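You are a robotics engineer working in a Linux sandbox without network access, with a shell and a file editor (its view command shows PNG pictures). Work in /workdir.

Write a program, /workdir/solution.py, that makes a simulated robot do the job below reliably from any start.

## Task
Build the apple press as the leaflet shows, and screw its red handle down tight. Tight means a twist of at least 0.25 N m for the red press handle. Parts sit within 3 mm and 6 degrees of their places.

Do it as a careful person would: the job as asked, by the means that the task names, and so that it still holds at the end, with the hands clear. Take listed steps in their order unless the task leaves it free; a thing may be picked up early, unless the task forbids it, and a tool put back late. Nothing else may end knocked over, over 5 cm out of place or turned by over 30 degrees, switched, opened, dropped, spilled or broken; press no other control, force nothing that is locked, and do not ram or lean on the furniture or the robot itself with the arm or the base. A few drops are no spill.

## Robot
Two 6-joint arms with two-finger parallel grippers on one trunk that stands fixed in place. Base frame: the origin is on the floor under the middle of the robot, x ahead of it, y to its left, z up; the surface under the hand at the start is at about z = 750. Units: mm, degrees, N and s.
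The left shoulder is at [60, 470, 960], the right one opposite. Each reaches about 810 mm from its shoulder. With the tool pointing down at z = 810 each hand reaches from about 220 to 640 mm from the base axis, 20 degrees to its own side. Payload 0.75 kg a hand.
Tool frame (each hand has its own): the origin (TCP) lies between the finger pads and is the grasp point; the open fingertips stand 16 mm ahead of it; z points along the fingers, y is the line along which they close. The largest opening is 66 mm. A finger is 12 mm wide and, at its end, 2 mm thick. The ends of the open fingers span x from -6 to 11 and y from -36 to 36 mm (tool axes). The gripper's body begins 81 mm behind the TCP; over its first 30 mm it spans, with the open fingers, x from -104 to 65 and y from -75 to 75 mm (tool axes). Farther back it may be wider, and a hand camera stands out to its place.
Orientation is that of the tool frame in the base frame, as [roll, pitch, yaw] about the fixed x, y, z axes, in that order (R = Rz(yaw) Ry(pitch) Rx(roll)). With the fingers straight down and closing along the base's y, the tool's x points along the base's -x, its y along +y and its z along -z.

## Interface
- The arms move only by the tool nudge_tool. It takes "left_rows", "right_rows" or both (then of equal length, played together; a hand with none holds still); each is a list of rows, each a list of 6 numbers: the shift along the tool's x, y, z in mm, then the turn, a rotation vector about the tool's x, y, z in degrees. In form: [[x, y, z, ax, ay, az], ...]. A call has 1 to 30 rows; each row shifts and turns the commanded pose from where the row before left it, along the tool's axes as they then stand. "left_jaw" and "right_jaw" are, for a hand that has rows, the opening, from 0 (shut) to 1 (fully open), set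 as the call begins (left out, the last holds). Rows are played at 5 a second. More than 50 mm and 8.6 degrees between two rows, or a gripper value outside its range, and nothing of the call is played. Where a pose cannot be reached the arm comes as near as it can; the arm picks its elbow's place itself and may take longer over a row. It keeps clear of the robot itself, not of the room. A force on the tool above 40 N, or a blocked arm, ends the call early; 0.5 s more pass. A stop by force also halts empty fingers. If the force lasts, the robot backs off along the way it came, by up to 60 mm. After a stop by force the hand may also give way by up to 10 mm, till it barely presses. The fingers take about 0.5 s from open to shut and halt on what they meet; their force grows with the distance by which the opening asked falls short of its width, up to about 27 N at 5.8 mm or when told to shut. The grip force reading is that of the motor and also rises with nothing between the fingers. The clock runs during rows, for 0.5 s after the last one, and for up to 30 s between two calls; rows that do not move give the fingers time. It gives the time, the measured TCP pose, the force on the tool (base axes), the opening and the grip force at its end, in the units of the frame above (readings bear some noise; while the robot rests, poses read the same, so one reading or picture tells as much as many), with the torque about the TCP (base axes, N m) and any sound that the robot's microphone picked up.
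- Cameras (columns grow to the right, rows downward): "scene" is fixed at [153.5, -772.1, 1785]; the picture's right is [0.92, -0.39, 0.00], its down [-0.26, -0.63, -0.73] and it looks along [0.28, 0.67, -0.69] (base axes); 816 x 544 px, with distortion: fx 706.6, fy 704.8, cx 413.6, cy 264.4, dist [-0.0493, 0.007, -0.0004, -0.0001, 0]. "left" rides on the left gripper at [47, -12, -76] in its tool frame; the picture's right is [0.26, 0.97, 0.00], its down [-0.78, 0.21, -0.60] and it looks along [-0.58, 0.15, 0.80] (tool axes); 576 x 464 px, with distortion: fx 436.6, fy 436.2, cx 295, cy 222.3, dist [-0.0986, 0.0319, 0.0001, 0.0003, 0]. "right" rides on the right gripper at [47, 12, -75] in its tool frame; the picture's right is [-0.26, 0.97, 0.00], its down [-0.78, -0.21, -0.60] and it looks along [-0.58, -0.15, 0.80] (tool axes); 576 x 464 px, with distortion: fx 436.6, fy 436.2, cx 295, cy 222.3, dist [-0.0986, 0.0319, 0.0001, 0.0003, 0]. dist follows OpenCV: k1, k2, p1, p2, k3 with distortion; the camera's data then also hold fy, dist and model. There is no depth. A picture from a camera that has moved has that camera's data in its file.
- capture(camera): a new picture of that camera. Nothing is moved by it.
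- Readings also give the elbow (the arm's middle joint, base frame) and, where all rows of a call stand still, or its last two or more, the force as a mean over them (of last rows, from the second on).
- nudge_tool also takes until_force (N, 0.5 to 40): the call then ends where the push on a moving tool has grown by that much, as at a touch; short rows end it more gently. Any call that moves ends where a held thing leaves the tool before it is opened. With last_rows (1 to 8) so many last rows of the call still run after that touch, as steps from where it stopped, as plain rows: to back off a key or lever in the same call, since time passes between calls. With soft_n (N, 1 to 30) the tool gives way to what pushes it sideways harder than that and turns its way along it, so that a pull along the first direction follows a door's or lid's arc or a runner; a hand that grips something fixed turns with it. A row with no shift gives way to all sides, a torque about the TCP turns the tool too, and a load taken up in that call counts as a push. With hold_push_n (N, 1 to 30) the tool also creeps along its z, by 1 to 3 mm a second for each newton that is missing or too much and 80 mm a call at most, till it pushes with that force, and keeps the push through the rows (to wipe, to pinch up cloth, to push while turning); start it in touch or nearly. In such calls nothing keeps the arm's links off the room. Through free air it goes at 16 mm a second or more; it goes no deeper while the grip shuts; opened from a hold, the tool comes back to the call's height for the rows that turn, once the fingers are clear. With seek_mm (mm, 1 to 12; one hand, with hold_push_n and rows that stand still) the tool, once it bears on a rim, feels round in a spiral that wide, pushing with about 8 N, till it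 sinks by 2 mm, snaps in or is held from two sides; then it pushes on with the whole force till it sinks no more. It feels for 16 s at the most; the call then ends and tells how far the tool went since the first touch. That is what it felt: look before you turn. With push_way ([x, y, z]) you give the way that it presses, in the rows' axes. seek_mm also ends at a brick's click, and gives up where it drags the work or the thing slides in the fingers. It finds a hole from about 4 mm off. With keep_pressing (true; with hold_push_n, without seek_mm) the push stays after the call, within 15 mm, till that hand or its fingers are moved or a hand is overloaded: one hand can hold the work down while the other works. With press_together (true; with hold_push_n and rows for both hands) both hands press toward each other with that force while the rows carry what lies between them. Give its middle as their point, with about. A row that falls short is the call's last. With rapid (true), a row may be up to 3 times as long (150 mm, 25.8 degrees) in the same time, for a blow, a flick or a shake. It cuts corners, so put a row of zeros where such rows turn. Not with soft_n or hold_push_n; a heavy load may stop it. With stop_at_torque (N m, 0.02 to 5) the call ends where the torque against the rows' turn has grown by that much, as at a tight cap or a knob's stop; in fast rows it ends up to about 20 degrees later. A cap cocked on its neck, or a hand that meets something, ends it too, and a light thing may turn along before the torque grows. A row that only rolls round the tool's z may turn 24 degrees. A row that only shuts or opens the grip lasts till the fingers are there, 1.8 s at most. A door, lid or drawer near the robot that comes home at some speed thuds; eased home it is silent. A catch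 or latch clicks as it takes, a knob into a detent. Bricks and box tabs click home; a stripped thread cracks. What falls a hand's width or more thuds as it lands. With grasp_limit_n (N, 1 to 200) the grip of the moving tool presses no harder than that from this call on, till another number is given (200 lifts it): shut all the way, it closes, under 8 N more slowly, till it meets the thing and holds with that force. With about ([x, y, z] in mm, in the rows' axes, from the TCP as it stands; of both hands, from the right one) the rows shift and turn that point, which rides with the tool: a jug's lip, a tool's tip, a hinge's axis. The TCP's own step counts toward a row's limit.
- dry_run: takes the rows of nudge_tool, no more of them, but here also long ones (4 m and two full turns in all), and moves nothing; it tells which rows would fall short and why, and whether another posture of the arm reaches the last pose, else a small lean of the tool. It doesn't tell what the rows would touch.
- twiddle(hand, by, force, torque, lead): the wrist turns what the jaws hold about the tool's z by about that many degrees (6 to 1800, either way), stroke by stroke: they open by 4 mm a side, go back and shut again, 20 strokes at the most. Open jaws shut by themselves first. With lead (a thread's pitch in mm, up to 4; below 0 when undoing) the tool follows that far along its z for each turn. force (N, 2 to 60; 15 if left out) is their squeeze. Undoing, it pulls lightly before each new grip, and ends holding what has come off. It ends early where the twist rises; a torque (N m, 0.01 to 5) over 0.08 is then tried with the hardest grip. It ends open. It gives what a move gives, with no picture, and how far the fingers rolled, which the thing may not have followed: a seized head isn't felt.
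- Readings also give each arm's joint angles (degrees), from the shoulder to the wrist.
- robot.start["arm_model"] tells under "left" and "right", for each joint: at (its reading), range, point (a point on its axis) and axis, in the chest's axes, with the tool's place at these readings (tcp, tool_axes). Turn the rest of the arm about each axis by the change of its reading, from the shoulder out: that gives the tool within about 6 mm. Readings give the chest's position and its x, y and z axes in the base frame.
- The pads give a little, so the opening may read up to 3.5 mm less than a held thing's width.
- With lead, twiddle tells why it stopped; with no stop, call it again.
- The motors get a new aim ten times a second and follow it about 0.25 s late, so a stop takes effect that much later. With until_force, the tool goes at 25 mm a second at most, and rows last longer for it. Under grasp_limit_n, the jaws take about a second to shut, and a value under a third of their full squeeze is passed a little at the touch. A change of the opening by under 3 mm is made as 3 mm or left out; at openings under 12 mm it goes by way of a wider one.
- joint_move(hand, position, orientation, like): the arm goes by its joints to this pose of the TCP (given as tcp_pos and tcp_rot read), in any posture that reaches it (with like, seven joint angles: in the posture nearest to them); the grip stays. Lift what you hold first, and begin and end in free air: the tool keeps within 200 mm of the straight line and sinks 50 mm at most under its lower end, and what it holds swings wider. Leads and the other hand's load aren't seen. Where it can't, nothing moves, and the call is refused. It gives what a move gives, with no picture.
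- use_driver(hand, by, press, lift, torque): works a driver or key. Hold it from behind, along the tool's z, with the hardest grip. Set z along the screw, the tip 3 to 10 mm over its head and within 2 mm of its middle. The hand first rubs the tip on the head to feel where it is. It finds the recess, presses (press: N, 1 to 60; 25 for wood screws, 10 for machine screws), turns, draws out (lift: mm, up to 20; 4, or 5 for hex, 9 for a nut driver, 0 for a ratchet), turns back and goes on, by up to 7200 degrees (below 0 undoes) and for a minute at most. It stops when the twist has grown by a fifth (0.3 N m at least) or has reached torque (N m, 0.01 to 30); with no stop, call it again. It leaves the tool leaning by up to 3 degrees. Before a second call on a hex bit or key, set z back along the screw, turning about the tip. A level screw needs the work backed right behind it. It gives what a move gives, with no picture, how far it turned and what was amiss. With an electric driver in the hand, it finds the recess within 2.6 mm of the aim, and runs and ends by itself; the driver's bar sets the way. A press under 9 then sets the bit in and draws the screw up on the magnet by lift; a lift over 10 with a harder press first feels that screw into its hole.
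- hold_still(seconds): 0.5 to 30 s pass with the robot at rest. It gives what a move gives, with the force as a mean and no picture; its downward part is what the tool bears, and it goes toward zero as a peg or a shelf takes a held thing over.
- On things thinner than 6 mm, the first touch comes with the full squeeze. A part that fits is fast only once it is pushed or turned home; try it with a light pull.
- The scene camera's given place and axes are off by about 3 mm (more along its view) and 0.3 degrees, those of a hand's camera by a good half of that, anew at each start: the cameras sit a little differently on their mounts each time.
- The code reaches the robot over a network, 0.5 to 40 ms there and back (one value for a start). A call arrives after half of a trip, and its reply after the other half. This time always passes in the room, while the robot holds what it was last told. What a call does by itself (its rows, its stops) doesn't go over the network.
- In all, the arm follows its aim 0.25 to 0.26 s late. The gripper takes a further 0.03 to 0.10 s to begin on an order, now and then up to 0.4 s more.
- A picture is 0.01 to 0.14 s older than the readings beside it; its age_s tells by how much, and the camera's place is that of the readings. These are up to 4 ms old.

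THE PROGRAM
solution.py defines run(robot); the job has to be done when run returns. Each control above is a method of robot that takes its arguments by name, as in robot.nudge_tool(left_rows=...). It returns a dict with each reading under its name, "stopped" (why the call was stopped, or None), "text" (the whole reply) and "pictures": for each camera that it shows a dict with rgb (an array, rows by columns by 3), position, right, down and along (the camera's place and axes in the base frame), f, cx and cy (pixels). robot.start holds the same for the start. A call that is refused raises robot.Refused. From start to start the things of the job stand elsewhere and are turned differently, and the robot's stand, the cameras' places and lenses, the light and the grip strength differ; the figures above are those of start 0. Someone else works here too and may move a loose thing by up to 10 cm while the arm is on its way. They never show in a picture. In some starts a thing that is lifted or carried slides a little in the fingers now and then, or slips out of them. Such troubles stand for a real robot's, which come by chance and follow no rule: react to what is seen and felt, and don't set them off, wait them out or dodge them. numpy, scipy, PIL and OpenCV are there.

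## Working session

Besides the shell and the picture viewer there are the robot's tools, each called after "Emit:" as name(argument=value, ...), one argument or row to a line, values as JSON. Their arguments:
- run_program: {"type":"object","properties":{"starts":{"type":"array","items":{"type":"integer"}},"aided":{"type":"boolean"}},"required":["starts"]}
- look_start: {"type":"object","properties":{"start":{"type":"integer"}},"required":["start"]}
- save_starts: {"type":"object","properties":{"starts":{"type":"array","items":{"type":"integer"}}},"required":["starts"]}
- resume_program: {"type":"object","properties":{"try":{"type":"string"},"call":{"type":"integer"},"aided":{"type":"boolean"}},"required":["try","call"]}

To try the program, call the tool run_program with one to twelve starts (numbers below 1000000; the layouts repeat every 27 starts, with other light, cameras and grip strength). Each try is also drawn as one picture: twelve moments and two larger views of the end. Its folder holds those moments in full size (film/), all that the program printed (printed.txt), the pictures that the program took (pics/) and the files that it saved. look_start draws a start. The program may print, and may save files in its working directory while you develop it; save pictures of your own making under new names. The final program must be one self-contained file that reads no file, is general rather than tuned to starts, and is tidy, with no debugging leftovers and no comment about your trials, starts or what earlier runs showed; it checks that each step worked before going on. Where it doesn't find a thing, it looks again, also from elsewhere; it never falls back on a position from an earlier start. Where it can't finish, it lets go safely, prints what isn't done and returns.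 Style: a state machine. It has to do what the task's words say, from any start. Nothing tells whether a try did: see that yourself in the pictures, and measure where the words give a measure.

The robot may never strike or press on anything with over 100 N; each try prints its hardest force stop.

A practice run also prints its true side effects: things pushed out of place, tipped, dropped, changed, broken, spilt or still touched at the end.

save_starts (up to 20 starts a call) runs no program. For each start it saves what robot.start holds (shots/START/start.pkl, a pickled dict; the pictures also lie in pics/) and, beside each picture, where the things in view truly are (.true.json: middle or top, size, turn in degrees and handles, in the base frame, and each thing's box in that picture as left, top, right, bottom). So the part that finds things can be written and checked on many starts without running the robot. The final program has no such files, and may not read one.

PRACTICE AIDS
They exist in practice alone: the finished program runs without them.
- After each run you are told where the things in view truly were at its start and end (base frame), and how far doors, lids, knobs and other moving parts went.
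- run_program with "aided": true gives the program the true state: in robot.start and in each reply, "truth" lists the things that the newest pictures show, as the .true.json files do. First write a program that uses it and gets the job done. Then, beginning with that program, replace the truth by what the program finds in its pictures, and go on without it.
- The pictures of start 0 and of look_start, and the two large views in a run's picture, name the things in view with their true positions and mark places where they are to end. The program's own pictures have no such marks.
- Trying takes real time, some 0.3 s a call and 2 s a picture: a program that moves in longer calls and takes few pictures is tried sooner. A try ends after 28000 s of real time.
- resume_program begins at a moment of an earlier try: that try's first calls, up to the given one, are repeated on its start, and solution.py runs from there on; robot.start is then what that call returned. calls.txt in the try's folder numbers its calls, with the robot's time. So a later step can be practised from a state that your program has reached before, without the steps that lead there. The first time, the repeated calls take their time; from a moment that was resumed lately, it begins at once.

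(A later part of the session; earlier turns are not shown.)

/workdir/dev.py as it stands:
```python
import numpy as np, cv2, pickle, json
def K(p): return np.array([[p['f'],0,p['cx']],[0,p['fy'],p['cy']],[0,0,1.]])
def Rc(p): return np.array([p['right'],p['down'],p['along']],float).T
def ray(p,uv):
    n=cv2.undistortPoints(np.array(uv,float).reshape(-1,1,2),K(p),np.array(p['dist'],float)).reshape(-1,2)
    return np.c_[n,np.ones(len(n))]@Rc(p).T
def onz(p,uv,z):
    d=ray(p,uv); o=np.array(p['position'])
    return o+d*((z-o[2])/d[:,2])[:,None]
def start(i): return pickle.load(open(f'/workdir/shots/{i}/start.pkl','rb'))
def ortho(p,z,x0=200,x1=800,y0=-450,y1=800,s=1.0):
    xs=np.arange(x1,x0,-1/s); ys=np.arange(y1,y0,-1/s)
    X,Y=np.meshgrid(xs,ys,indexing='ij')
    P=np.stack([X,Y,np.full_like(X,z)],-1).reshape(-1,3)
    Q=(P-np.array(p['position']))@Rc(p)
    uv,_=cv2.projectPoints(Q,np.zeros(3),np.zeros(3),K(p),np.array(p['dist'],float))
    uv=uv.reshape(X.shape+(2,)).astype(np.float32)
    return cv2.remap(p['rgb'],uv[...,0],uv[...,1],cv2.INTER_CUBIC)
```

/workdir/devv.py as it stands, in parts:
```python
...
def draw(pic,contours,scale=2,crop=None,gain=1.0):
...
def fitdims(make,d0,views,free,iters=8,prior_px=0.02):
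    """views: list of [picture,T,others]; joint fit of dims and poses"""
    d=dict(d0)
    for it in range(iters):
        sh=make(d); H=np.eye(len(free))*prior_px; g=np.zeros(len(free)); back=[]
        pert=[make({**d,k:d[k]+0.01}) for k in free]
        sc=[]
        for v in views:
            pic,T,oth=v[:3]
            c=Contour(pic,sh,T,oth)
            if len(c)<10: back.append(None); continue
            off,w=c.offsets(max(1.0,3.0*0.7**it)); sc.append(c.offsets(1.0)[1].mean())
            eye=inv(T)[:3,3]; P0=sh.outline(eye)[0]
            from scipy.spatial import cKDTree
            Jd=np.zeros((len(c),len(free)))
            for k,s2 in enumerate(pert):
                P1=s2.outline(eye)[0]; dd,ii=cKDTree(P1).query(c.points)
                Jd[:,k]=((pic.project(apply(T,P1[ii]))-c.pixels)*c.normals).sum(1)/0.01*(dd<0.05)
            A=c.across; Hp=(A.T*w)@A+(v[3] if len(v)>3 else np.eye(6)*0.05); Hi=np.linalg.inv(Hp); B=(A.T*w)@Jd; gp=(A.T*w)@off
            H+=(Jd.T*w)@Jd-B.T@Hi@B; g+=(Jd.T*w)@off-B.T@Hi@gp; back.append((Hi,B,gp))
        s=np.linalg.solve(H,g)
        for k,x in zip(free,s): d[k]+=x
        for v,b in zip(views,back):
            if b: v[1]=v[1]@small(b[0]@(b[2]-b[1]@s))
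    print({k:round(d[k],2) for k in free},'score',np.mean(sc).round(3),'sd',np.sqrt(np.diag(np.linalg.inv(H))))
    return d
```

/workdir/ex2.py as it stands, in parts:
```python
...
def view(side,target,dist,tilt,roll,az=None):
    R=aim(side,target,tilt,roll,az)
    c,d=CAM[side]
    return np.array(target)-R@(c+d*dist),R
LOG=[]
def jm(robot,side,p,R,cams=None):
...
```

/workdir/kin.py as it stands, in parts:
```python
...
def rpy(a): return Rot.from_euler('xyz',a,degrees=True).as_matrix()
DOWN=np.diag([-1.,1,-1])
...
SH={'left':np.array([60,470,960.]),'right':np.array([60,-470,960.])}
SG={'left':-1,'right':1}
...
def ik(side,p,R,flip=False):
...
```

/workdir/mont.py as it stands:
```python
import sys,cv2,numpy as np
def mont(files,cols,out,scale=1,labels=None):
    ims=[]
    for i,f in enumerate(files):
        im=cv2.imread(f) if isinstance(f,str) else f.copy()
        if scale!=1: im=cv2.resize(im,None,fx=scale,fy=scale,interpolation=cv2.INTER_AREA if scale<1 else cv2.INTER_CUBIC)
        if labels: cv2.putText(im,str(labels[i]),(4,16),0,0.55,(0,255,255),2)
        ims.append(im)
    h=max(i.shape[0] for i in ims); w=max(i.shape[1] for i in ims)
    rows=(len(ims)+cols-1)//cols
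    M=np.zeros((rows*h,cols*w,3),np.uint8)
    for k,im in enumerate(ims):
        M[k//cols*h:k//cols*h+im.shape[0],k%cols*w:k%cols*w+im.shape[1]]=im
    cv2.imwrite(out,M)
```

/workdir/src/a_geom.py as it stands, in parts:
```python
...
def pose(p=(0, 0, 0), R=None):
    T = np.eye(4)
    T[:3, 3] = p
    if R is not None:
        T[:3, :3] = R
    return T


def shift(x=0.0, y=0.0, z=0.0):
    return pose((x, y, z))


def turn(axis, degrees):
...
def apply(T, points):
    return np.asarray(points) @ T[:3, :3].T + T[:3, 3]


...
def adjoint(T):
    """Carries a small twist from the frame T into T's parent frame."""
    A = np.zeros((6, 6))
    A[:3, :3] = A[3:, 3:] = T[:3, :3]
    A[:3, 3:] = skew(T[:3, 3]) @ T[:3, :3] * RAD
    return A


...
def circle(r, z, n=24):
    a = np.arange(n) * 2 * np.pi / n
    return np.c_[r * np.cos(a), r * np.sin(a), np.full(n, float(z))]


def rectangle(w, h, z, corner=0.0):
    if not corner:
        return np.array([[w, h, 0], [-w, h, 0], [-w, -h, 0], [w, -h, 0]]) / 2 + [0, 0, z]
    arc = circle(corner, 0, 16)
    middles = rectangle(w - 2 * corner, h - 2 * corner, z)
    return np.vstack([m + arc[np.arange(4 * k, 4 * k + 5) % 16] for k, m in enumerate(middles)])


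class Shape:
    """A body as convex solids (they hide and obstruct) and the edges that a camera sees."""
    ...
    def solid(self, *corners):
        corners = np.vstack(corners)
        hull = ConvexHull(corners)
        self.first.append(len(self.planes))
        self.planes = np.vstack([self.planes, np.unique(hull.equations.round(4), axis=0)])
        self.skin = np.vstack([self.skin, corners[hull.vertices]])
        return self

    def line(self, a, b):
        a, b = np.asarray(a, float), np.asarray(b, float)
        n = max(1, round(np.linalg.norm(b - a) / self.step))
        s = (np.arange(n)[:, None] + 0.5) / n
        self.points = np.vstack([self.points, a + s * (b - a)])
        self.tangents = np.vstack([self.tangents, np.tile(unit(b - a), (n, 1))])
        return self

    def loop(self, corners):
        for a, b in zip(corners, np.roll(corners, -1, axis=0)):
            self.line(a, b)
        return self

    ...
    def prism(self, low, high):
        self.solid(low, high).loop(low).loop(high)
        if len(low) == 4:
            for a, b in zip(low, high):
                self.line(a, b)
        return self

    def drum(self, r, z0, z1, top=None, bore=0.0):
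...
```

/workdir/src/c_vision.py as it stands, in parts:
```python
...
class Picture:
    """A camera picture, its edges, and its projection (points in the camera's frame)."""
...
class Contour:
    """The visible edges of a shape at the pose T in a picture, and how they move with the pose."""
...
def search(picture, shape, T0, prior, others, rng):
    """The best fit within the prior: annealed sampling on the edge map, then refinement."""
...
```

```bash
cd /workdir; cat > t4.py <<'E'
from devv import *
from kin import fk,ik,rpy
for run in ('006_start0',):
    L,F=pickle.load(open(f'runs/{run}/log.pkl','rb'))
    for k,(p,R,r) in enumerate(F):
        if k>=73 and k<100 or k<50:
            qc=ik('left',p,R); q=ik('left',r['left_tcp_pos'],rpy(r['left_tcp_rot']))
            print(qc.round(1),'lag',q-qc,(r['left_tcp_pos']-p).round(1),r['left_wrist_force'])
E
python3 t4.py | awk 'NR<27 || (NR>50 && NR%2)'
```

```text
[  30.5   22.2   75.8   -0.    47.1 -160. ] lag [-0.07  0.5   0.68  0.05  0.56  0.01] [ -2.9   2.4 -11. ] [-3.8, 1.6, 0.1]
[  30.5   22.1   75.3   -0.    47.6 -160. ] lag [-0.09  0.61  0.76  0.09  0.15 -0.07] [ -2.    1.9 -11.9] [-1.6, 2.3, -1.6]
[  30.5   22.    74.9   -0.    48.1 -160. ] lag [-0.08  0.65  0.83 -0.08 -0.02  0.02] [ -1.5   2.1 -12.5] [-2.9, 2.1, -1.7]
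[  30.5   21.9   74.4   -0.    48.7 -160. ] lag [-0.08  0.79  0.88  0.    0.1  -0.05] [ -1.9   2.1 -14.5] [-2.6, 0.6, -1.7]
[  30.5   21.9   73.9   -0.    49.2 -160. ] lag [-0.05  0.83  0.78 -0.06  0.08 -0.  ] [ -1.5   1.7 -14.1] [-2.2, 2.6, -1.2]
[  30.5   21.8   73.5   -0.    49.7 -160. ] lag [-0.05  0.91  1.   -0.15 -0.11  0.07] [ -1.5   1.9 -16.2] [-2.6, 1.0, -1.6]
[  30.5   21.7   73.    -0.    50.3 -160. ] lag [-0.02  0.97  0.79 -0.16  0.05  0.1 ] [ -1.2   1.5 -15.6] [-1.8, 1.3, -1.6]
[  30.5   21.8   73.5   -0.    49.7 -160. ] lag [-0.05  0.91  0.28 -0.07  0.49  0.  ] [ -0.9   1.3 -12.2] [1.3, -1.2, 0.3]
[  30.5   21.9   73.9   -0.    49.2 -160. ] lag [-0.06  0.83 -0.07 -0.06  0.48 -0.02] [ 0.1  0.8 -8.9] [2.6, -0.6, 1.6]
[  30.5   21.9   74.4   -0.    48.7 -160. ] lag [-0.06  0.8  -0.01 -0.06  0.46 -0.01] [-0.1  0.9 -8.9] [1.7, -0.8, 1.0]
[  30.5   22.    74.9   -0.    48.1 -160. ] lag [ 0.    0.74 -0.15 -0.22  0.57  0.21] [-0.1  0.7 -7.5] [1.1, -1.0, 1.5]
[  30.5   22.1   75.3   -0.    47.6 -160. ] lag [-0.03  0.66 -0.3  -0.12  0.67  0.08] [ 0.1  0.7 -5.9] [0.8, -1.1, 0.9]
[  30.5   22.2   75.8   -0.    47.1 -160. ] lag [ 0.01  0.55 -0.38 -0.11  0.65  0.07] [ 0.1  0.2 -4.1] [0.8, -0.2, 1.9]
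[  30.5   22.2   76.2   -0.    46.5 -160. ] lag [-0.03  0.52 -0.33 -0.09  0.61  0.03] [ 0.1  0.5 -4.2] [1.0, 0.0, 2.2]
[  30.5   22.3   76.7   -0.    46.  -160. ] lag [-0.    0.44 -0.1  -0.11  0.47  0.05] [-0.4  0.6 -4.7] [0.4, -0.8, 0.8]
[  30.5   22.4   77.1   -0.    45.5 -160. ] lag [-0.03  0.46 -0.22 -0.09  0.58  0.02] [-0.2  0.7 -4.2] [0.6, -0.7, 1.8]
[  30.5   22.5   77.5   -0.    45.  -160. ] lag [-0.03  0.37 -0.16 -0.09  0.6   0.02] [-0.5  0.9 -3.8] [0.4, -0.6, 1.1]
[  30.5   22.6   77.9   -0.    44.4 -160. ] lag [-0.03  0.29  0.   -0.09  0.52  0.03] [-0.9  1.1 -4. ] [0.4, -0.6, 3.0]
[  30.5   22.8   78.3   -0.    43.9 -160. ] lag [-0.02  0.43 -0.05 -0.1   0.44  0.04] [-0.5  0.8 -4.8] [0.2, -0.8, 2.0]
[  30.5   22.6   77.9   -0.    44.4 -160. ] lag [ 0.01  0.59  0.36 -0.21 -0.01  0.16] [-0.7  0.9 -8.5] [-1.4, 0.5, 0.8]
[  30.5   22.5   77.5   -0.    45.  -160. ] lag [-0.01  0.73  0.73 -0.15  0.13  0.08] [ -2.2   1.8 -12.8] [-1.8, 1.8, -1.2]
[  30.5   22.4   77.1   -0.    45.5 -160. ] lag [-0.    0.85  0.85 -0.19  0.12  0.15] [ -2.4   2.  -14.8] [-2.3, 2.2, -1.6]
[  30.5   22.3   76.7   -0.    46.  -160. ] lag [-0.01  0.93  0.77 -0.19  0.11  0.14] [ -2.    1.8 -15.1] [-1.2, 2.3, -1.1]
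[  30.5   22.2   76.2   -0.    46.5 -160. ] lag [-0.05  1.05  0.7  -0.03  0.15 -0.07] [ -1.7   1.7 -15.9] [-1.6, 2.2, -1.1]
[  30.5   22.2   75.8   -0.    47.1 -160. ] lag [-0.01  1.1   0.72 -0.19  0.11  0.08] [ -1.6   1.6 -16.5] [-1.9, 1.7, -1.9]
[  30.4   22.7   74.9    0.1   47.4 -160.3] lag [ 0.17  0.62  0.76 -0.28  0.2   0.31] [ -3.    0.6 -12.2] [-3.6, 2.6, -1.1]
[ 12.3  -8.1 134.3   0.   33.7  -0. ] lag [-0.09  1.2  -0.02  0.31  0.22 -0.78] [-1.9  0.3 -7. ] [3.2, -1.0, -1.0]
[ 12.3  -8.8 133.8   0.   35.1  -0. ] lag [-0.    1.19  0.51  0.2  -0.1  -0.51] [-4.1  0.5 -9.4] [2.5, 0.2, -2.8]
[ 12.3  -9.6 133.2   0.   36.4  -0. ] lag [ 0.02  1.07  0.83  0.13 -0.1  -0.34] [ -5.8   0.9 -10.5] [-0.2, 1.1, -2.6]
[ 12.3 -10.3 132.5   0.   37.8  -0. ] lag [-0.01  1.01  0.68  0.14  0.11 -0.36] [-5.3  0.9 -9.6] [0.5, 0.2, -2.6]
[ 12.3  -9.6 133.2   0.   36.4  -0. ] lag [-0.01  0.22  0.11  0.15  0.37 -0.38] [-2.1  0.2 -2.3] [0.7, -0.2, 1.4]
[ 12.3  -8.8 133.8   0.   35.1  -0. ] lag [-0.06  0.19 -0.06  0.19  0.37 -0.46] [-1.   0.2 -1.2] [0.5, -0.8, 1.5]
[ 12.3  -8.1 134.3   0.   33.7  -0. ] lag [-0.06  0.04  0.03  0.19  0.43 -0.46] [-1.6  0.3 -0.9] [0.8, -0.8, 2.4]
[ 12.3  -7.3 134.9   0.   32.4  -0. ] lag [-0.1   0.09 -0.07  0.35  0.38 -0.53] [-0.9  0.1 -0.6] [0.1, -0.2, 2.3]
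[ 12.3  -6.4 135.4   0.   31.   -0. ] lag [-0.11  0.17 -0.06  0.37  0.39 -0.57] [-1.1  0.2 -1.1] [0.5, 0.5, 1.0]
[ 12.3  -5.5 136.    0.   29.6  -0. ] lag [-0.14 -0.05  0.04  0.4   0.52 -0.63] [-1.8  0.5 -0.5] [0.6, 0.5, 1.9]
[ 12.3  -6.4 135.4   0.   31.   -0. ] lag [-0.1   0.83  0.58  0.36 -0.11 -0.55] [-4.5  0.9 -7.6] [0.3, -0.2, -1.8]
[ 12.3  -7.3 134.9   0.   32.4  -0. ] lag [-0.07  1.05  0.83  0.32 -0.08 -0.5 ] [ -6.4   1.2 -10.2] [0.5, -0.7, -2.5]
[ 12.3  -8.1 134.3   0.   33.7  -0. ] lag [-0.07  1.07  0.81  0.31 -0.09 -0.47] [ -6.1   1.1 -10.3] [0.4, 0.1, -3.2]
[ 12.1  -7.  133.2   0.2  33.8  -0.4] lag [ 0.04  0.12  0.88  0.07 -0.1  -0.17] [-5.4  0.8 -5.3] [-3.6, -0.4, 0.0]
```

```bash
cd /workdir
python3 - <<'E'
s=open('ex2.py').read()
s=s[:s.index('def run')]+'''def tour(robot,side,name,tg,n,rng,dist,zmin):
    az0=np.degrees(np.arctan2(*(np.array(tg)-SH[side])[1::-1]))
    for roll0,m in ((0,n//2),(160,n)):
        k=0
        for tries in range(3000):
            tilt=rng.uniform(15,75) if roll0 else rng.uniform(-20,25)
            p,R=view(side,np.array(tg)+rng.uniform(-8,8,3),rng.uniform(*dist),tilt,roll0+rng.uniform(-15,15),az0+rng.uniform(-70,70))
            q=ik(side,p,R)
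            if q is None or p[2]<zmin or abs(q[5])>172 or abs(q[3])>100 or q[4]<12 or q[1]>65 or q[2]<20 or q[2]>160 or q[5]*roll0*SG[side]<0 or p[0]<260: continue
            if np.hypot(p[0]-533,p[1]-180)<170 and p[2]<1000: continue
            if k==0: jm(robot,side,p*[1,1,0]+[0,0,1030],R,cams=[])
            if jm(robot,side,p,R): LOG[-1]['name']=name
            k+=1; last=p,R
            if k>=m: break
        jm(robot,side,last[0]*[1,1,0]+[0,0,1030],last[1],cams=[])
def run(robot):
    rng=np.random.default_rng(1)
    jm(robot,'right',[300,-350,1000.],DOWN,cams=[])
    jm(robot,'left',*view('left',[440,520,762],300,20,160,30),cams=[])
    for j in (1,0.75,0.5,0.3,0.15,0):
        r=robot.nudge_tool(left_rows=[[0]*6]*3,left_jaw=j)
        LOG.append(dict(name='jaw',side='left',r=r,pic=robot.capture(camera='left')['pictures']['left']))
    robot.nudge_tool(left_rows=[[0]*6]*3,left_jaw=1)
    tour(robot,'left','pan',[610,395,770],6,rng,(210,270),880)
    tour(robot,'left','floor',[392,437,775],6,rng,(180,230),870)
    tour(robot,'left','handle',[345,345,775],4,rng,(180,220),870)
    tour(robot,'left','washer',[345,225,765],4,rng,(170,210),870)
    jm(robot,'left',[350,450,1050.],DOWN,cams=[])
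    tour(robot,'right','piston',[613,-158,800],4,rng,(210,260),905)
    tour(robot,'right','hoop',[568,0,770],4,rng,(230,290),905)
    tour(robot,'right','rack',[390,-150,810],6,rng,(200,250),915)
    pickle.dump(LOG,open('log.pkl','wb'))
'''
open('ex3.py','w').write(s)
E
cat kin.py ex3.py > solution.py; python3 -c "
from dev import *
p=start(5)['pictures']['scene']
print(onz(p,[[463,344],[505,310]],775))"
```

```text
[[352.46171681 280.90583908 775.        ]
 [328.8029193  174.12695471 775.        ]]
```

```bash
cd /workdir; sed -i 's/\[345,345,775\]/[350,285,775]/; s/\[345,225,765\],4,rng,(170,210),870/[340,185,765],4,rng,(190,230),880/' ex3.py; cat kin.py ex3.py > solution.py
```

```text
(no output)
```

Emit:
run_program(
  starts=[5],
)

```text
start 5: the program ran to its end; ended at 135 s after 142 calls; force stops 0; side effects: none; picture: runs/007_start5/film.png
truly, at the start (base frame, mm): steel juice pan middle [610.0, 395.0, 772.0], turned 13.0 degrees; black slotted floor middle [392.0, 437.0, 777.0], turned 28.0 degrees; beech stave middle [363.0, 28.0, 807.0], turned 0.0 degrees; beech stave middle [363.0, -17.0, 807.0], turned 0.0 degrees; beech stave middle [363.0, -62.0, 807.0], turned 0.0 degrees; beech stave middle [363.0, -107.0, 807.0], turned 0.0 degrees; beech stave middle [363.0, -152.0, 807.0], turned 0.0 degrees; beech stave middle [363.0, -197.0, 807.0], turned 0.0 degrees; beech stave middle [418.0, 28.0, 807.0], turned 0.0 degrees; beech stave middle [418.0, -17.0, 807.0], turned 0.0 degrees; beech stave middle [418.0, -62.0, 807.0], turned 0.0 degrees; beech stave middle [418.0, -107.0, 807.0], turned 0.0 degrees; beech stave middle [418.0, -152.0, 807.0], turned 0.0 degrees; beech stave middle [418.0, -197.0, 807.0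], turned 0.0 degrees; steel hoop middle [568.0, 0.0, 771.0], turned -90.0 degrees; green press piston middle [613.0, -158.0, 803.0], turned 77.0 degrees
truly, at the end (base frame, mm): steel juice pan middle [610.0, 395.0, 772.0], turned 13.0 degrees; black slotted floor middle [392.0, 437.0, 777.0], turned 28.0 degrees; beech stave middle [363.0, 28.0, 807.0], turned 0.0 degrees; beech stave middle [363.0, -17.0, 807.0], turned 0.0 degrees; beech stave middle [363.0, -62.0, 807.0], turned 0.0 degrees; beech stave middle [363.0, -107.0, 807.0], turned 0.0 degrees; beech stave middle [363.0, -152.0, 807.0], turned 0.0 degrees; beech stave middle [363.0, -197.0, 807.0], turned 0.0 degrees; beech stave middle [418.0, 28.0, 807.0], turned 0.0 degrees; beech stave middle [418.0, -17.0, 807.0], turned 0.0 degrees; beech stave middle [418.0, -62.0, 807.0], turned 0.0 degrees; beech stave middle [418.0, -107.0, 807.0], turned 0.0 degrees; beech stave middle [418.0, -152.0, 807.0], turned 0.0 degrees; beech stave middle [418.0, -197.0, 807.0], turned 0.0 degrees; steel hoop middle [568.0, 0.0, 771.0], turned -90.0 degrees; green press piston middle [613.0, -158.0, 803.0], turned 77.0 degrees
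no ik [ 518.13526653 -122.2508002  1030.        ]
no ik [ 600.49524303 -254.27649306 1030.        ]
no ik [ 534.2583526  -122.22542511 1030.        ]
no ik [ 473.04421069  -55.15678033 1030.        ]
```

```bash
cd /workdir; python3 -c "
from devv import *
L=pickle.load(open('runs/007_start5/log.pkl','rb'))
print([l['name'] for l in L])
def pick(n,ks): 
    x=[l['pic']['rgb'][...,::-1] for l in L if l['name']==n]; return [cv2.convertScaleAbs(x[k],alpha=1.3) for k in ks]
mont(pick('jaw',[0,3,5])+pick('pan',[0,4])+pick('floor',[1,5])+pick('handle',[0,3])+pick('washer',[1])+pick('piston',[3])+pick('rack',[5]),4,'v/a.png',0.86)
"
```

```text
['jaw', 'jaw', 'jaw', 'jaw', 'jaw', 'jaw', 'pan', 'pan', 'pan', 'pan', 'pan', 'pan', 'pan', 'pan', 'pan', 'floor', 'floor', 'floor', 'floor', 'floor', 'floor', 'floor', 'floor', 'floor', 'handle', 'handle', 'handle', 'handle', 'handle', 'handle', 'washer', 'washer', 'washer', 'washer', 'washer', 'washer', 'piston', 'piston', 'piston', 'piston', 'piston', 'piston', 'hoop', 'hoop', 'hoop', 'hoop', 'hoop', 'hoop', 'rack', 'rack', 'rack', 'rack', 'rack', 'rack', 'rack', 'rack', 'rack']
```

View /workdir/v/a.png

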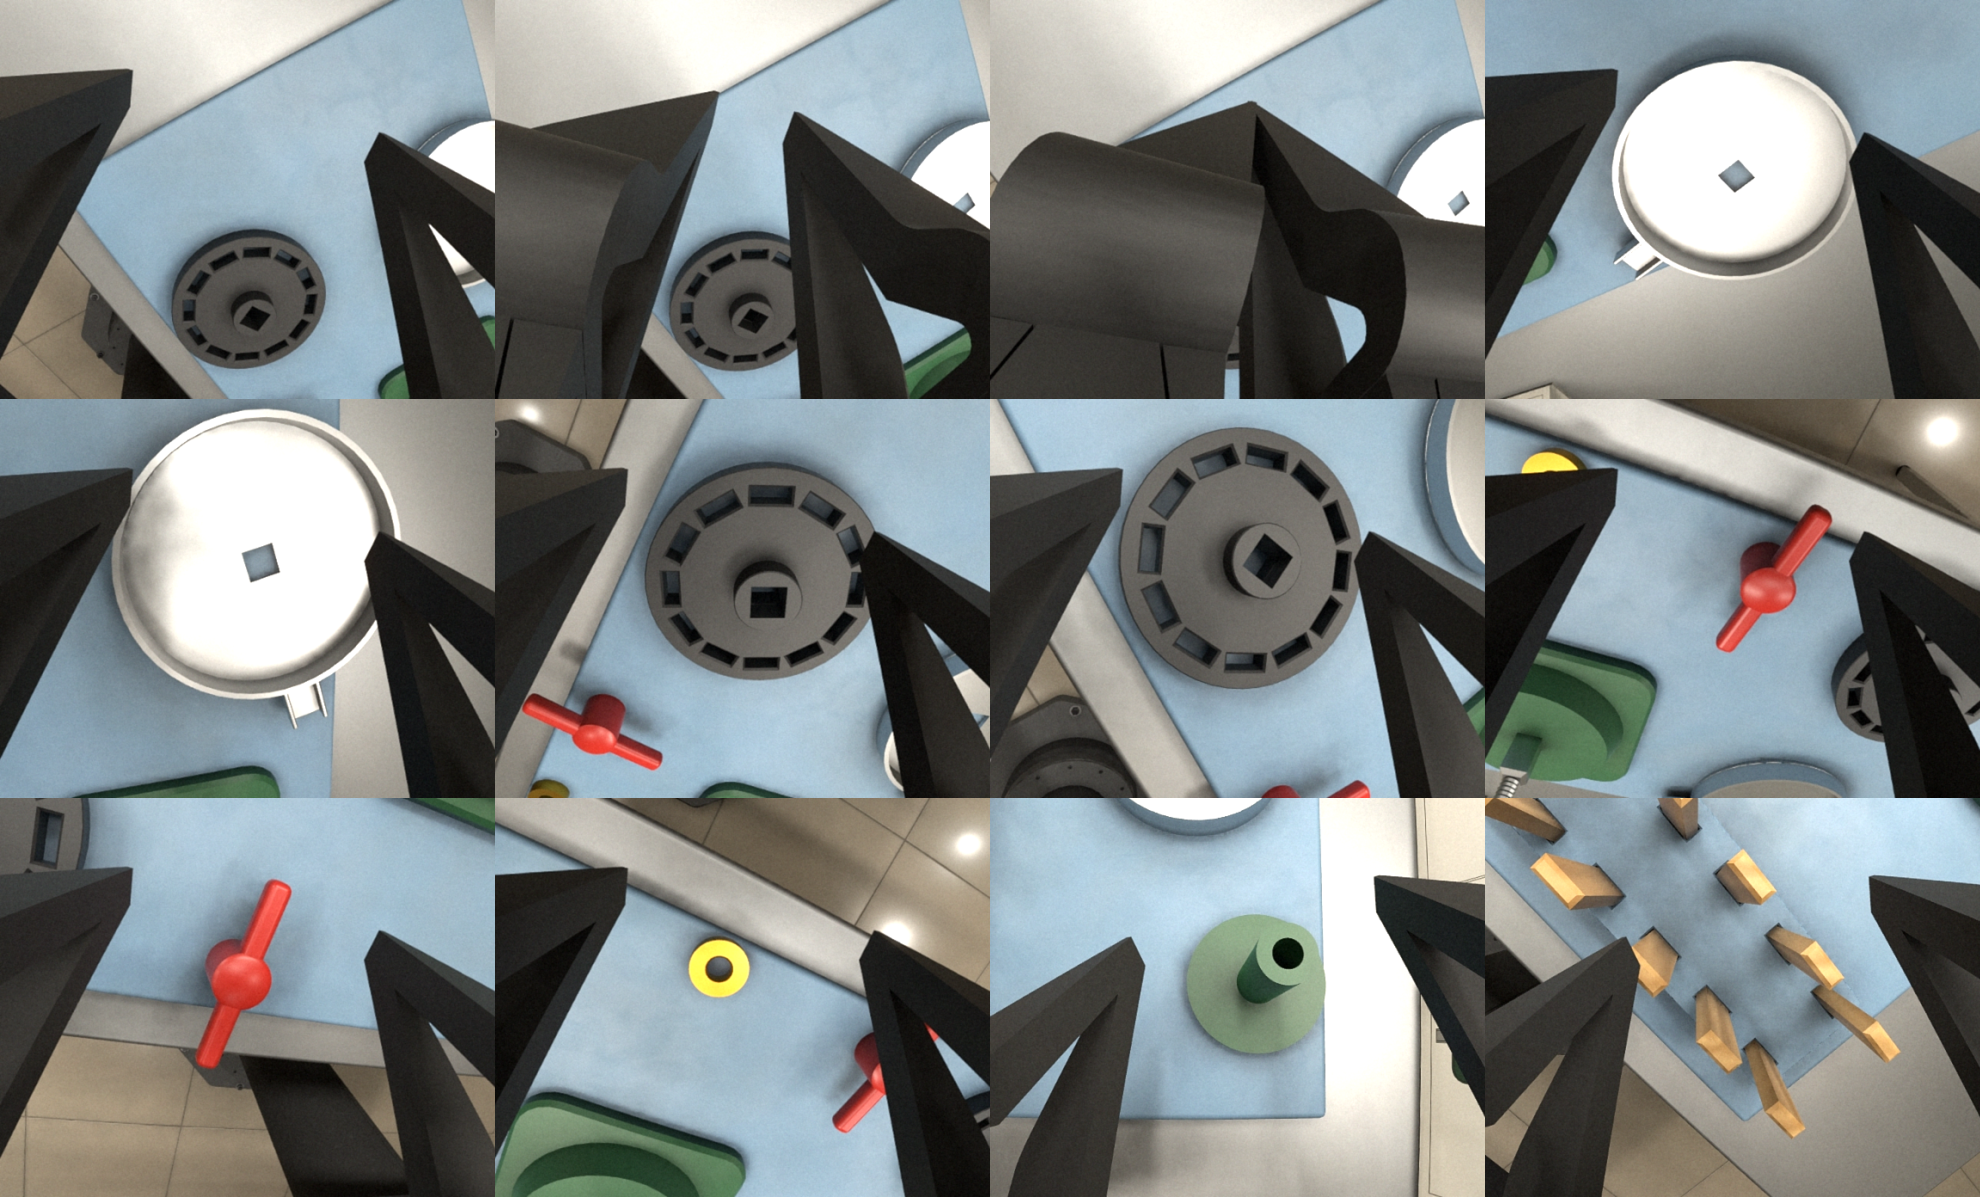

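```bash
cd /workdir; cat > t5.py <<'E'
from devv import *
rng=np.random.default_rng(0)
def pan(d):
    s=Shape(4); s.drum(d['R'],d['f'],d['H'],bore=d['ri']); s.solid(circle(d['R'],0),circle(d['R'],d['f']))
    s.loop(rectangle(d['k'],d['k'],d['f']))
    for sg in (1,-1):
        y=sg*d['sw']; 
        s.line([79,y,d['sh']],[d['sl'],y,d['sh']]); y=sg*d['si']; s.line([79,y,d['sh']],[d['sl'],y,d['sh']])
    s.line([d['sl'],-9,d['sf']],[d['sl'],9,d['sf']])
    return s
def floor(d):
    s=Shape(3); s.drum(d['R'],0,d['t']); s.drum(d['rh'],d['t'],d['H']); s.loop(rectangle(d['k'],d['k'],d['H']))
    for k in range(12):
        T=turn('z',30*k+d['ph'])@shift(d['rs'])
        s.loop(apply(T,rectangle(d['a'],d['b'],d['t'])))
    return s
def hoop(d): return Shape(4).drum(d['R'],0,d['H'],bore=d['ri'])
def piston(d): return Shape(3).drum(d['R'],0,d['t']).drum(d['r'],d['t'],d['H']).rim(d['ri'],d['H'])
def washer(d): return Shape(2).drum(d['R'],0,d['H']).rim(d['ri'],d['H'])
def handle(d):
    s=Shape(2.5).drum(d['R'],0,d['h'])
    for sg in (1,-1):
        s.prism(rectangle(d['L']-12,d['w'],d['z0'])+[sg*(d['L']+12)/2,0,0],rectangle(d['L']-12,d['w'],d['z1'])+[sg*(d['L']+12)/2,0,0])
    return s
def stave(d,s=None,T=np.eye(4)):
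    s=s or Shape(3)
    a,b,c=[apply(T,x) for x in (rectangle(d['a'],d['b'],d['z0']),rectangle(d['a'],d['b'],d['z1']),rectangle(d['a2'],d['b2'],90))]
    s.solid(a,b,c).loop(b).loop(c)
    for p,q in zip(a,b): s.line(p,q)
    return s
def rack(d):
    s=Shape(4)
    for i in range(2):
        for j in range(6):
            stave(d,s,shift(55*i,-45*j)); s.loop(rectangle(d['ha'],d['hb'],d['h'])+[55*i,-45*j,0])
    a=[rectangle(d['w'],d['l'],z,d['c'])+[27.5,-112.5,0] for z in (0,d['h'])]
    s.solid(*a).loop(a[1])
    return s
c=lambda a:np.array([np.cos(a*RAD),np.sin(a*RAD),0])
S={'pan':(pan,dict(R=80,f=3,H=20,ri=76.5,k=19,sw=12,si=10,sh=14,sl=108,sf=6),['R'],shift(*(np.array([610,395,762])-14*c(13-90)))@turn('z',13-90)),
'floor':(floor,dict(R=66,t=15,rh=17.5,H=30,k=19,ph=0,rs=52,a=12,b=24),['R'],shift(392,437,762)@turn('z',28)),
'hoop':(hoop,dict(R=62,H=19,ri=44),['R','H'],shift(568,0,762)),
'piston':(piston,dict(R=42,t=6,r=12,H=82,ri=6.5),['R','H'],shift(613,-158,762)),
'washer':(washer,dict(R=16,H=9,ri=7),['R'],shift(335,178,762)),
'handle':(handle,dict(R=14,h=26,L=50,w=11,z0=16,z1=26),['L'],shift(350,283,762)@turn('z',-10)),
'rack':(rack,dict(a=8,b=20,z0=10,z1=87,a2=5,b2=17,ha=11,hb=23,h=20,w=85,l=270,c=8),['z0'],shift(363,28,762))}
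if __name__=='__main__':
  L=pickle.load(open('runs/007_start5/log.pkl','rb')); ims=[]
  for name in sys.argv[1:]:
    make,D,fix,W=S[name]
    pics=[Picture(l['pic']) for l in L if l['name']==name]
    for rep in range(2):
        views=[]
        for pic in pics:
            T0=inv(pic.told)@W
            A=adjoint(inv(T0)@inv(pic.told)@pic.told@pose((0,0,0),None)); 
            Tt=inv(T0)@shift(0,-8,88)@turn('x',36)  # rough tool frame, object coordinates
            A=adjoint(Tt); P=A@np.diag(np.array([4,4,4,2,2,4])**2.)@A.T+np.diag(np.array([6 if name in('washer','handle') else 1]*2+[.5,.1,.1,10 if name=='handle' else .5])**2.)
            f=search(pic,make(D),T0,P,[],rng); views.append([pic,f.T,[]]); 
            if rep: print(round(f.score,2),end=' ')
        D=fitdims(make,D,views,[k for k in D if k not in fix],10)
    ims+=[draw(v[0],[Contour(v[0],make(D),v[1])],2 if name in('pan','floor','rack','hoop') else 3,640,1.3) for v in (views[0],views[-2],views[-1])]
  mont(ims,3,'v/a.png')
E
sed -i 's/print({k:round(d\[k\],2) for k in free}/print({k:round(float(d[k]),2) for k in free}/' devv.py
python3 t5.py pan floor
```

```text
{'f': 3.67, 'H': 19.83, 'ri': 76.32, 'k': 18.56, 'sw': 11.59, 'si': 9.86, 'sh': 15.75, 'sl': 107.46, 'sf': 10.4} score 0.799 sd [1.38 1.38 0.02 0.08 0.09 0.08 1.76 0.53 1.53]
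0.74 0.72 0.75 0.87 0.81 0.77 0.85 0.8 0.86 {'f': 3.57, 'H': 19.73, 'ri': 76.31, 'k': 18.57, 'sw': 11.49, 'si': 9.71, 'sh': 17.83, 'sl': 107.41, 'sf': 10.37} score 0.801 sd [1.38 1.38 0.02 0.08 0.08 0.08 1.66 0.55 1.54]
{'t': 16.01, 'rh': 17.5, 'H': 29.51, 'k': 18.62, 'ph': 0.02, 'rs': 52.22, 'a': 10.69, 'b': 22.83} score 0.861 sd [0.21 0.02 0.22 0.07 0.35 0.02 0.03 0.04]
0.86 0.8 0.86 0.87 0.85 0.88 0.88 0.89 0.88 {'t': 16.01, 'rh': 17.5, 'H': 29.51, 'k': 18.62, 'ph': 0.02, 'rs': 52.22, 'a': 10.69, 'b': 22.83} score 0.861 sd [0.21 0.02 0.22 0.07 0.35 0.02 0.03 0.04]
```

View /workdir/v/a.png

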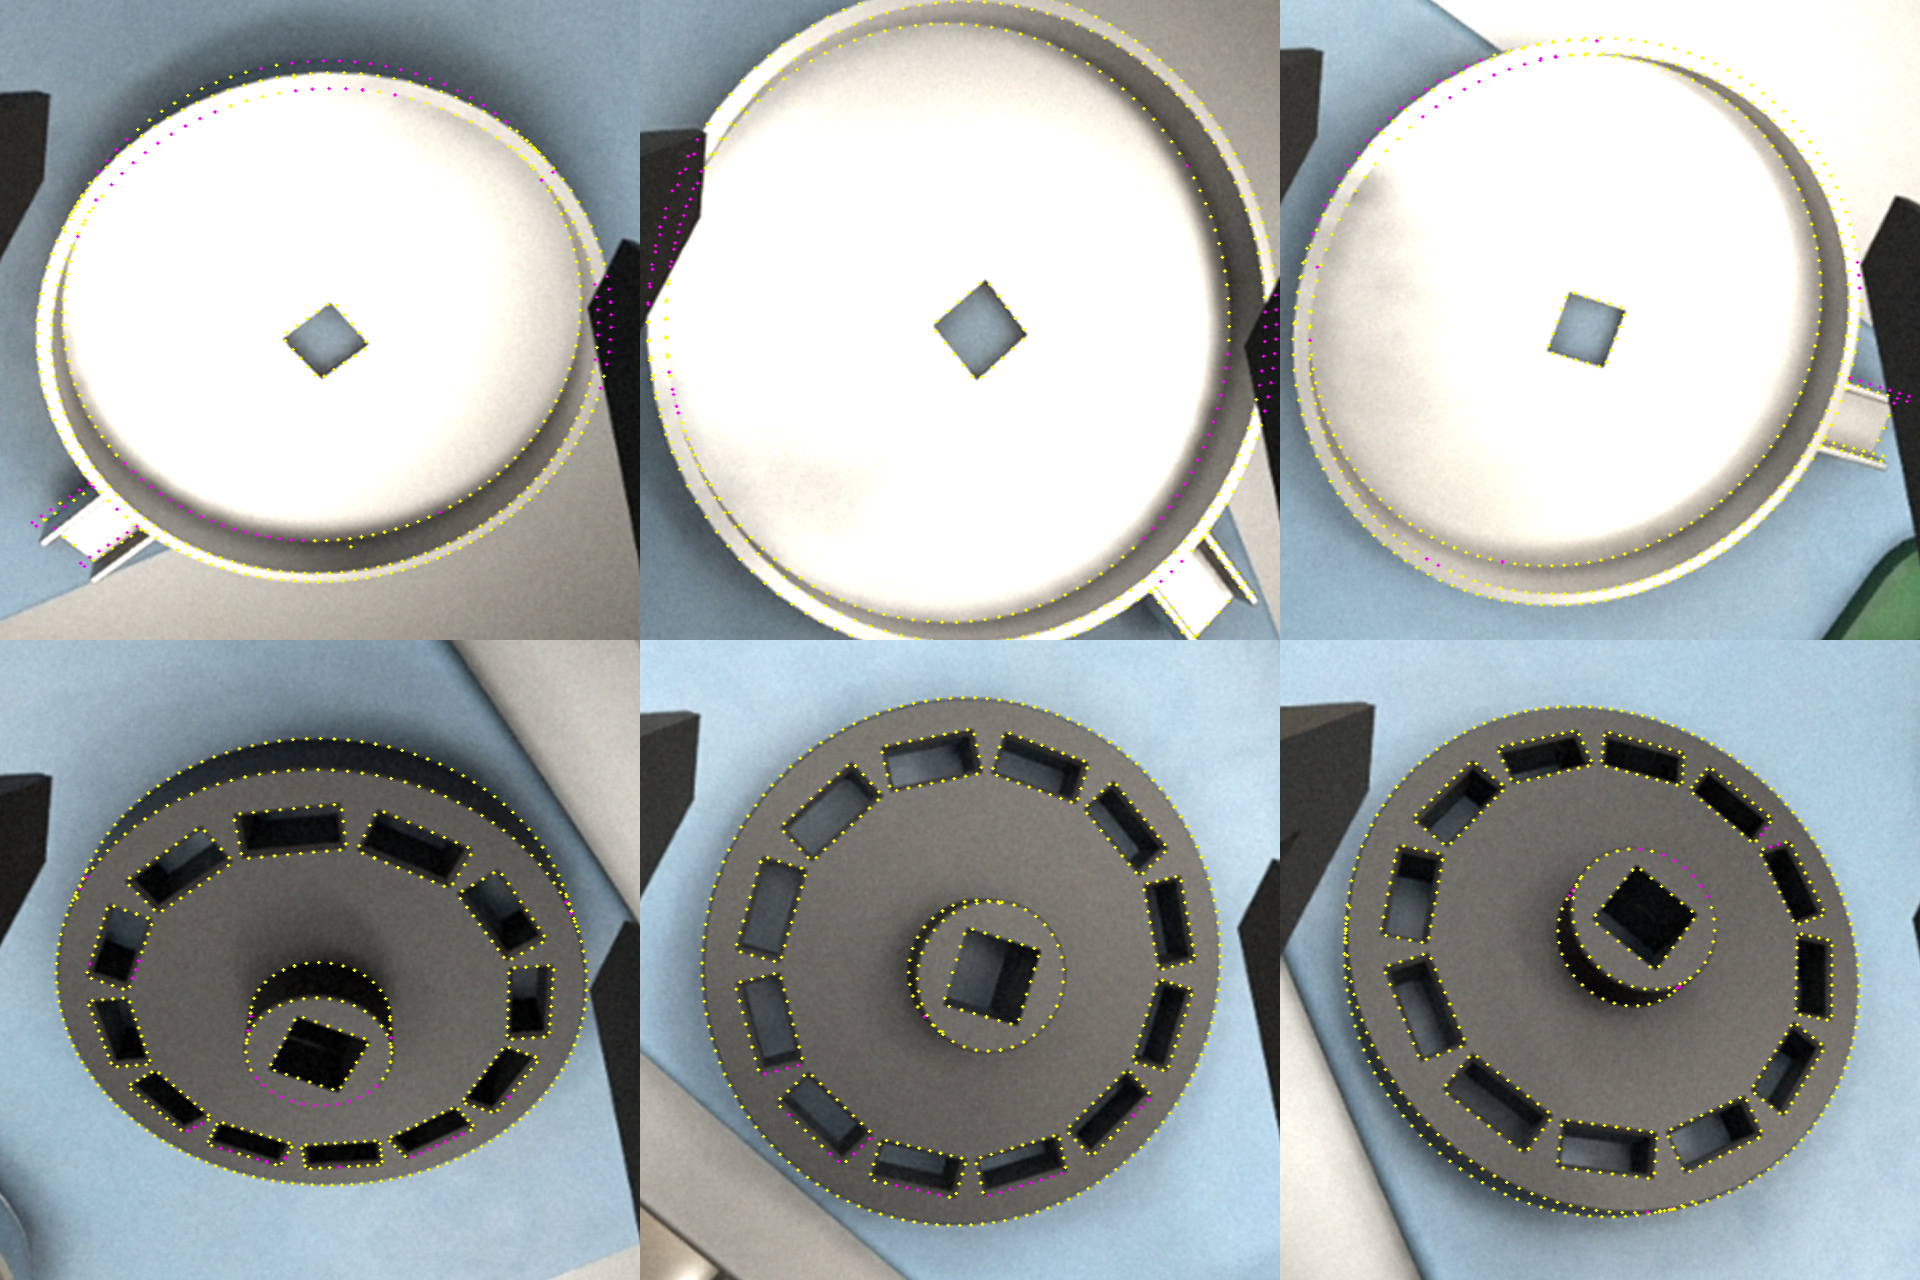

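```bash
cd /workdir; python3 t5.py hoop piston; cp v/a.png v/b.png;  python3 t5.py washer handle rack; python3 -c "
import cv2
a=cv2.imread('v/a.png');b=cv2.imread('v/b.png')
import numpy as np
cv2.imwrite('v/a.png',cv2.resize(np.vstack([np.hstack([b[:640,:640],b[640:,:640],a[:640,:640]]),a[640:]]),None,fx=0.9,fy=0.9))"
```

```text
{'ri': 43.37} score 0.886 sd [0.03]
0.88 0.89 0.91 0.9 0.87 0.87 {'ri': 43.37} score 0.885 sd [0.03]
{'t': 6.67, 'r': 12.61, 'ri': 6.23} score 0.806 sd [0.19 0.03 0.05]
0.91 0.89 0.83 0.81 0.89 0.91 {'t': 6.67, 'r': 12.82, 'ri': 6.32} score 0.898 sd [0.17 0.03 0.05]
{'H': 9.03, 'ri': 7.38} score 0.938 sd [0.28 0.05]
0.94 0.95 0.93 0.96 0.93 0.91 {'H': 9.03, 'ri': 7.38} score 0.938 sd [0.28 0.05]
{'R': 14.19, 'h': 29.01, 'w': 10.49, 'z0': 18.98, 'z1': 28.77} score 0.751 sd [0.04 0.51 0.06 0.43 0.5 ]
0.69 0.68 0.75 0.74 0.77 0.79 {'R': 14.76, 'h': 28.45, 'w': 10.22, 'z0': 17.91, 'z1': 28.89} score 0.774 sd [0.04 0.48 0.06 0.42 0.46]
{'a': 8.04, 'b': 20.04, 'z1': 88.0, 'a2': 4.53, 'b2': 16.59, 'ha': 11.48, 'hb': 23.62, 'h': 17.67, 'w': 84.37, 'l': 269.36, 'c': 9.32} score 0.809 sd [0.02 0.03 0.07 0.05 0.08 0.05 0.07 0.12 0.07 0.19 0.5 ]
0.77 0.82 0.72 0.84 0.78 0.84 0.83 0.83 0.83 {'a': 8.04, 'b': 20.04, 'z1': 88.0, 'a2': 4.53, 'b2': 16.59, 'ha': 11.49, 'hb': 23.62, 'h': 17.67, 'w': 84.4, 'l': 269.24, 'c': 12.11} score 0.812 sd [0.02 0.03 0.07 0.05 0.08 0.05 0.07 0.12 0.07 0.2  0.35]
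```

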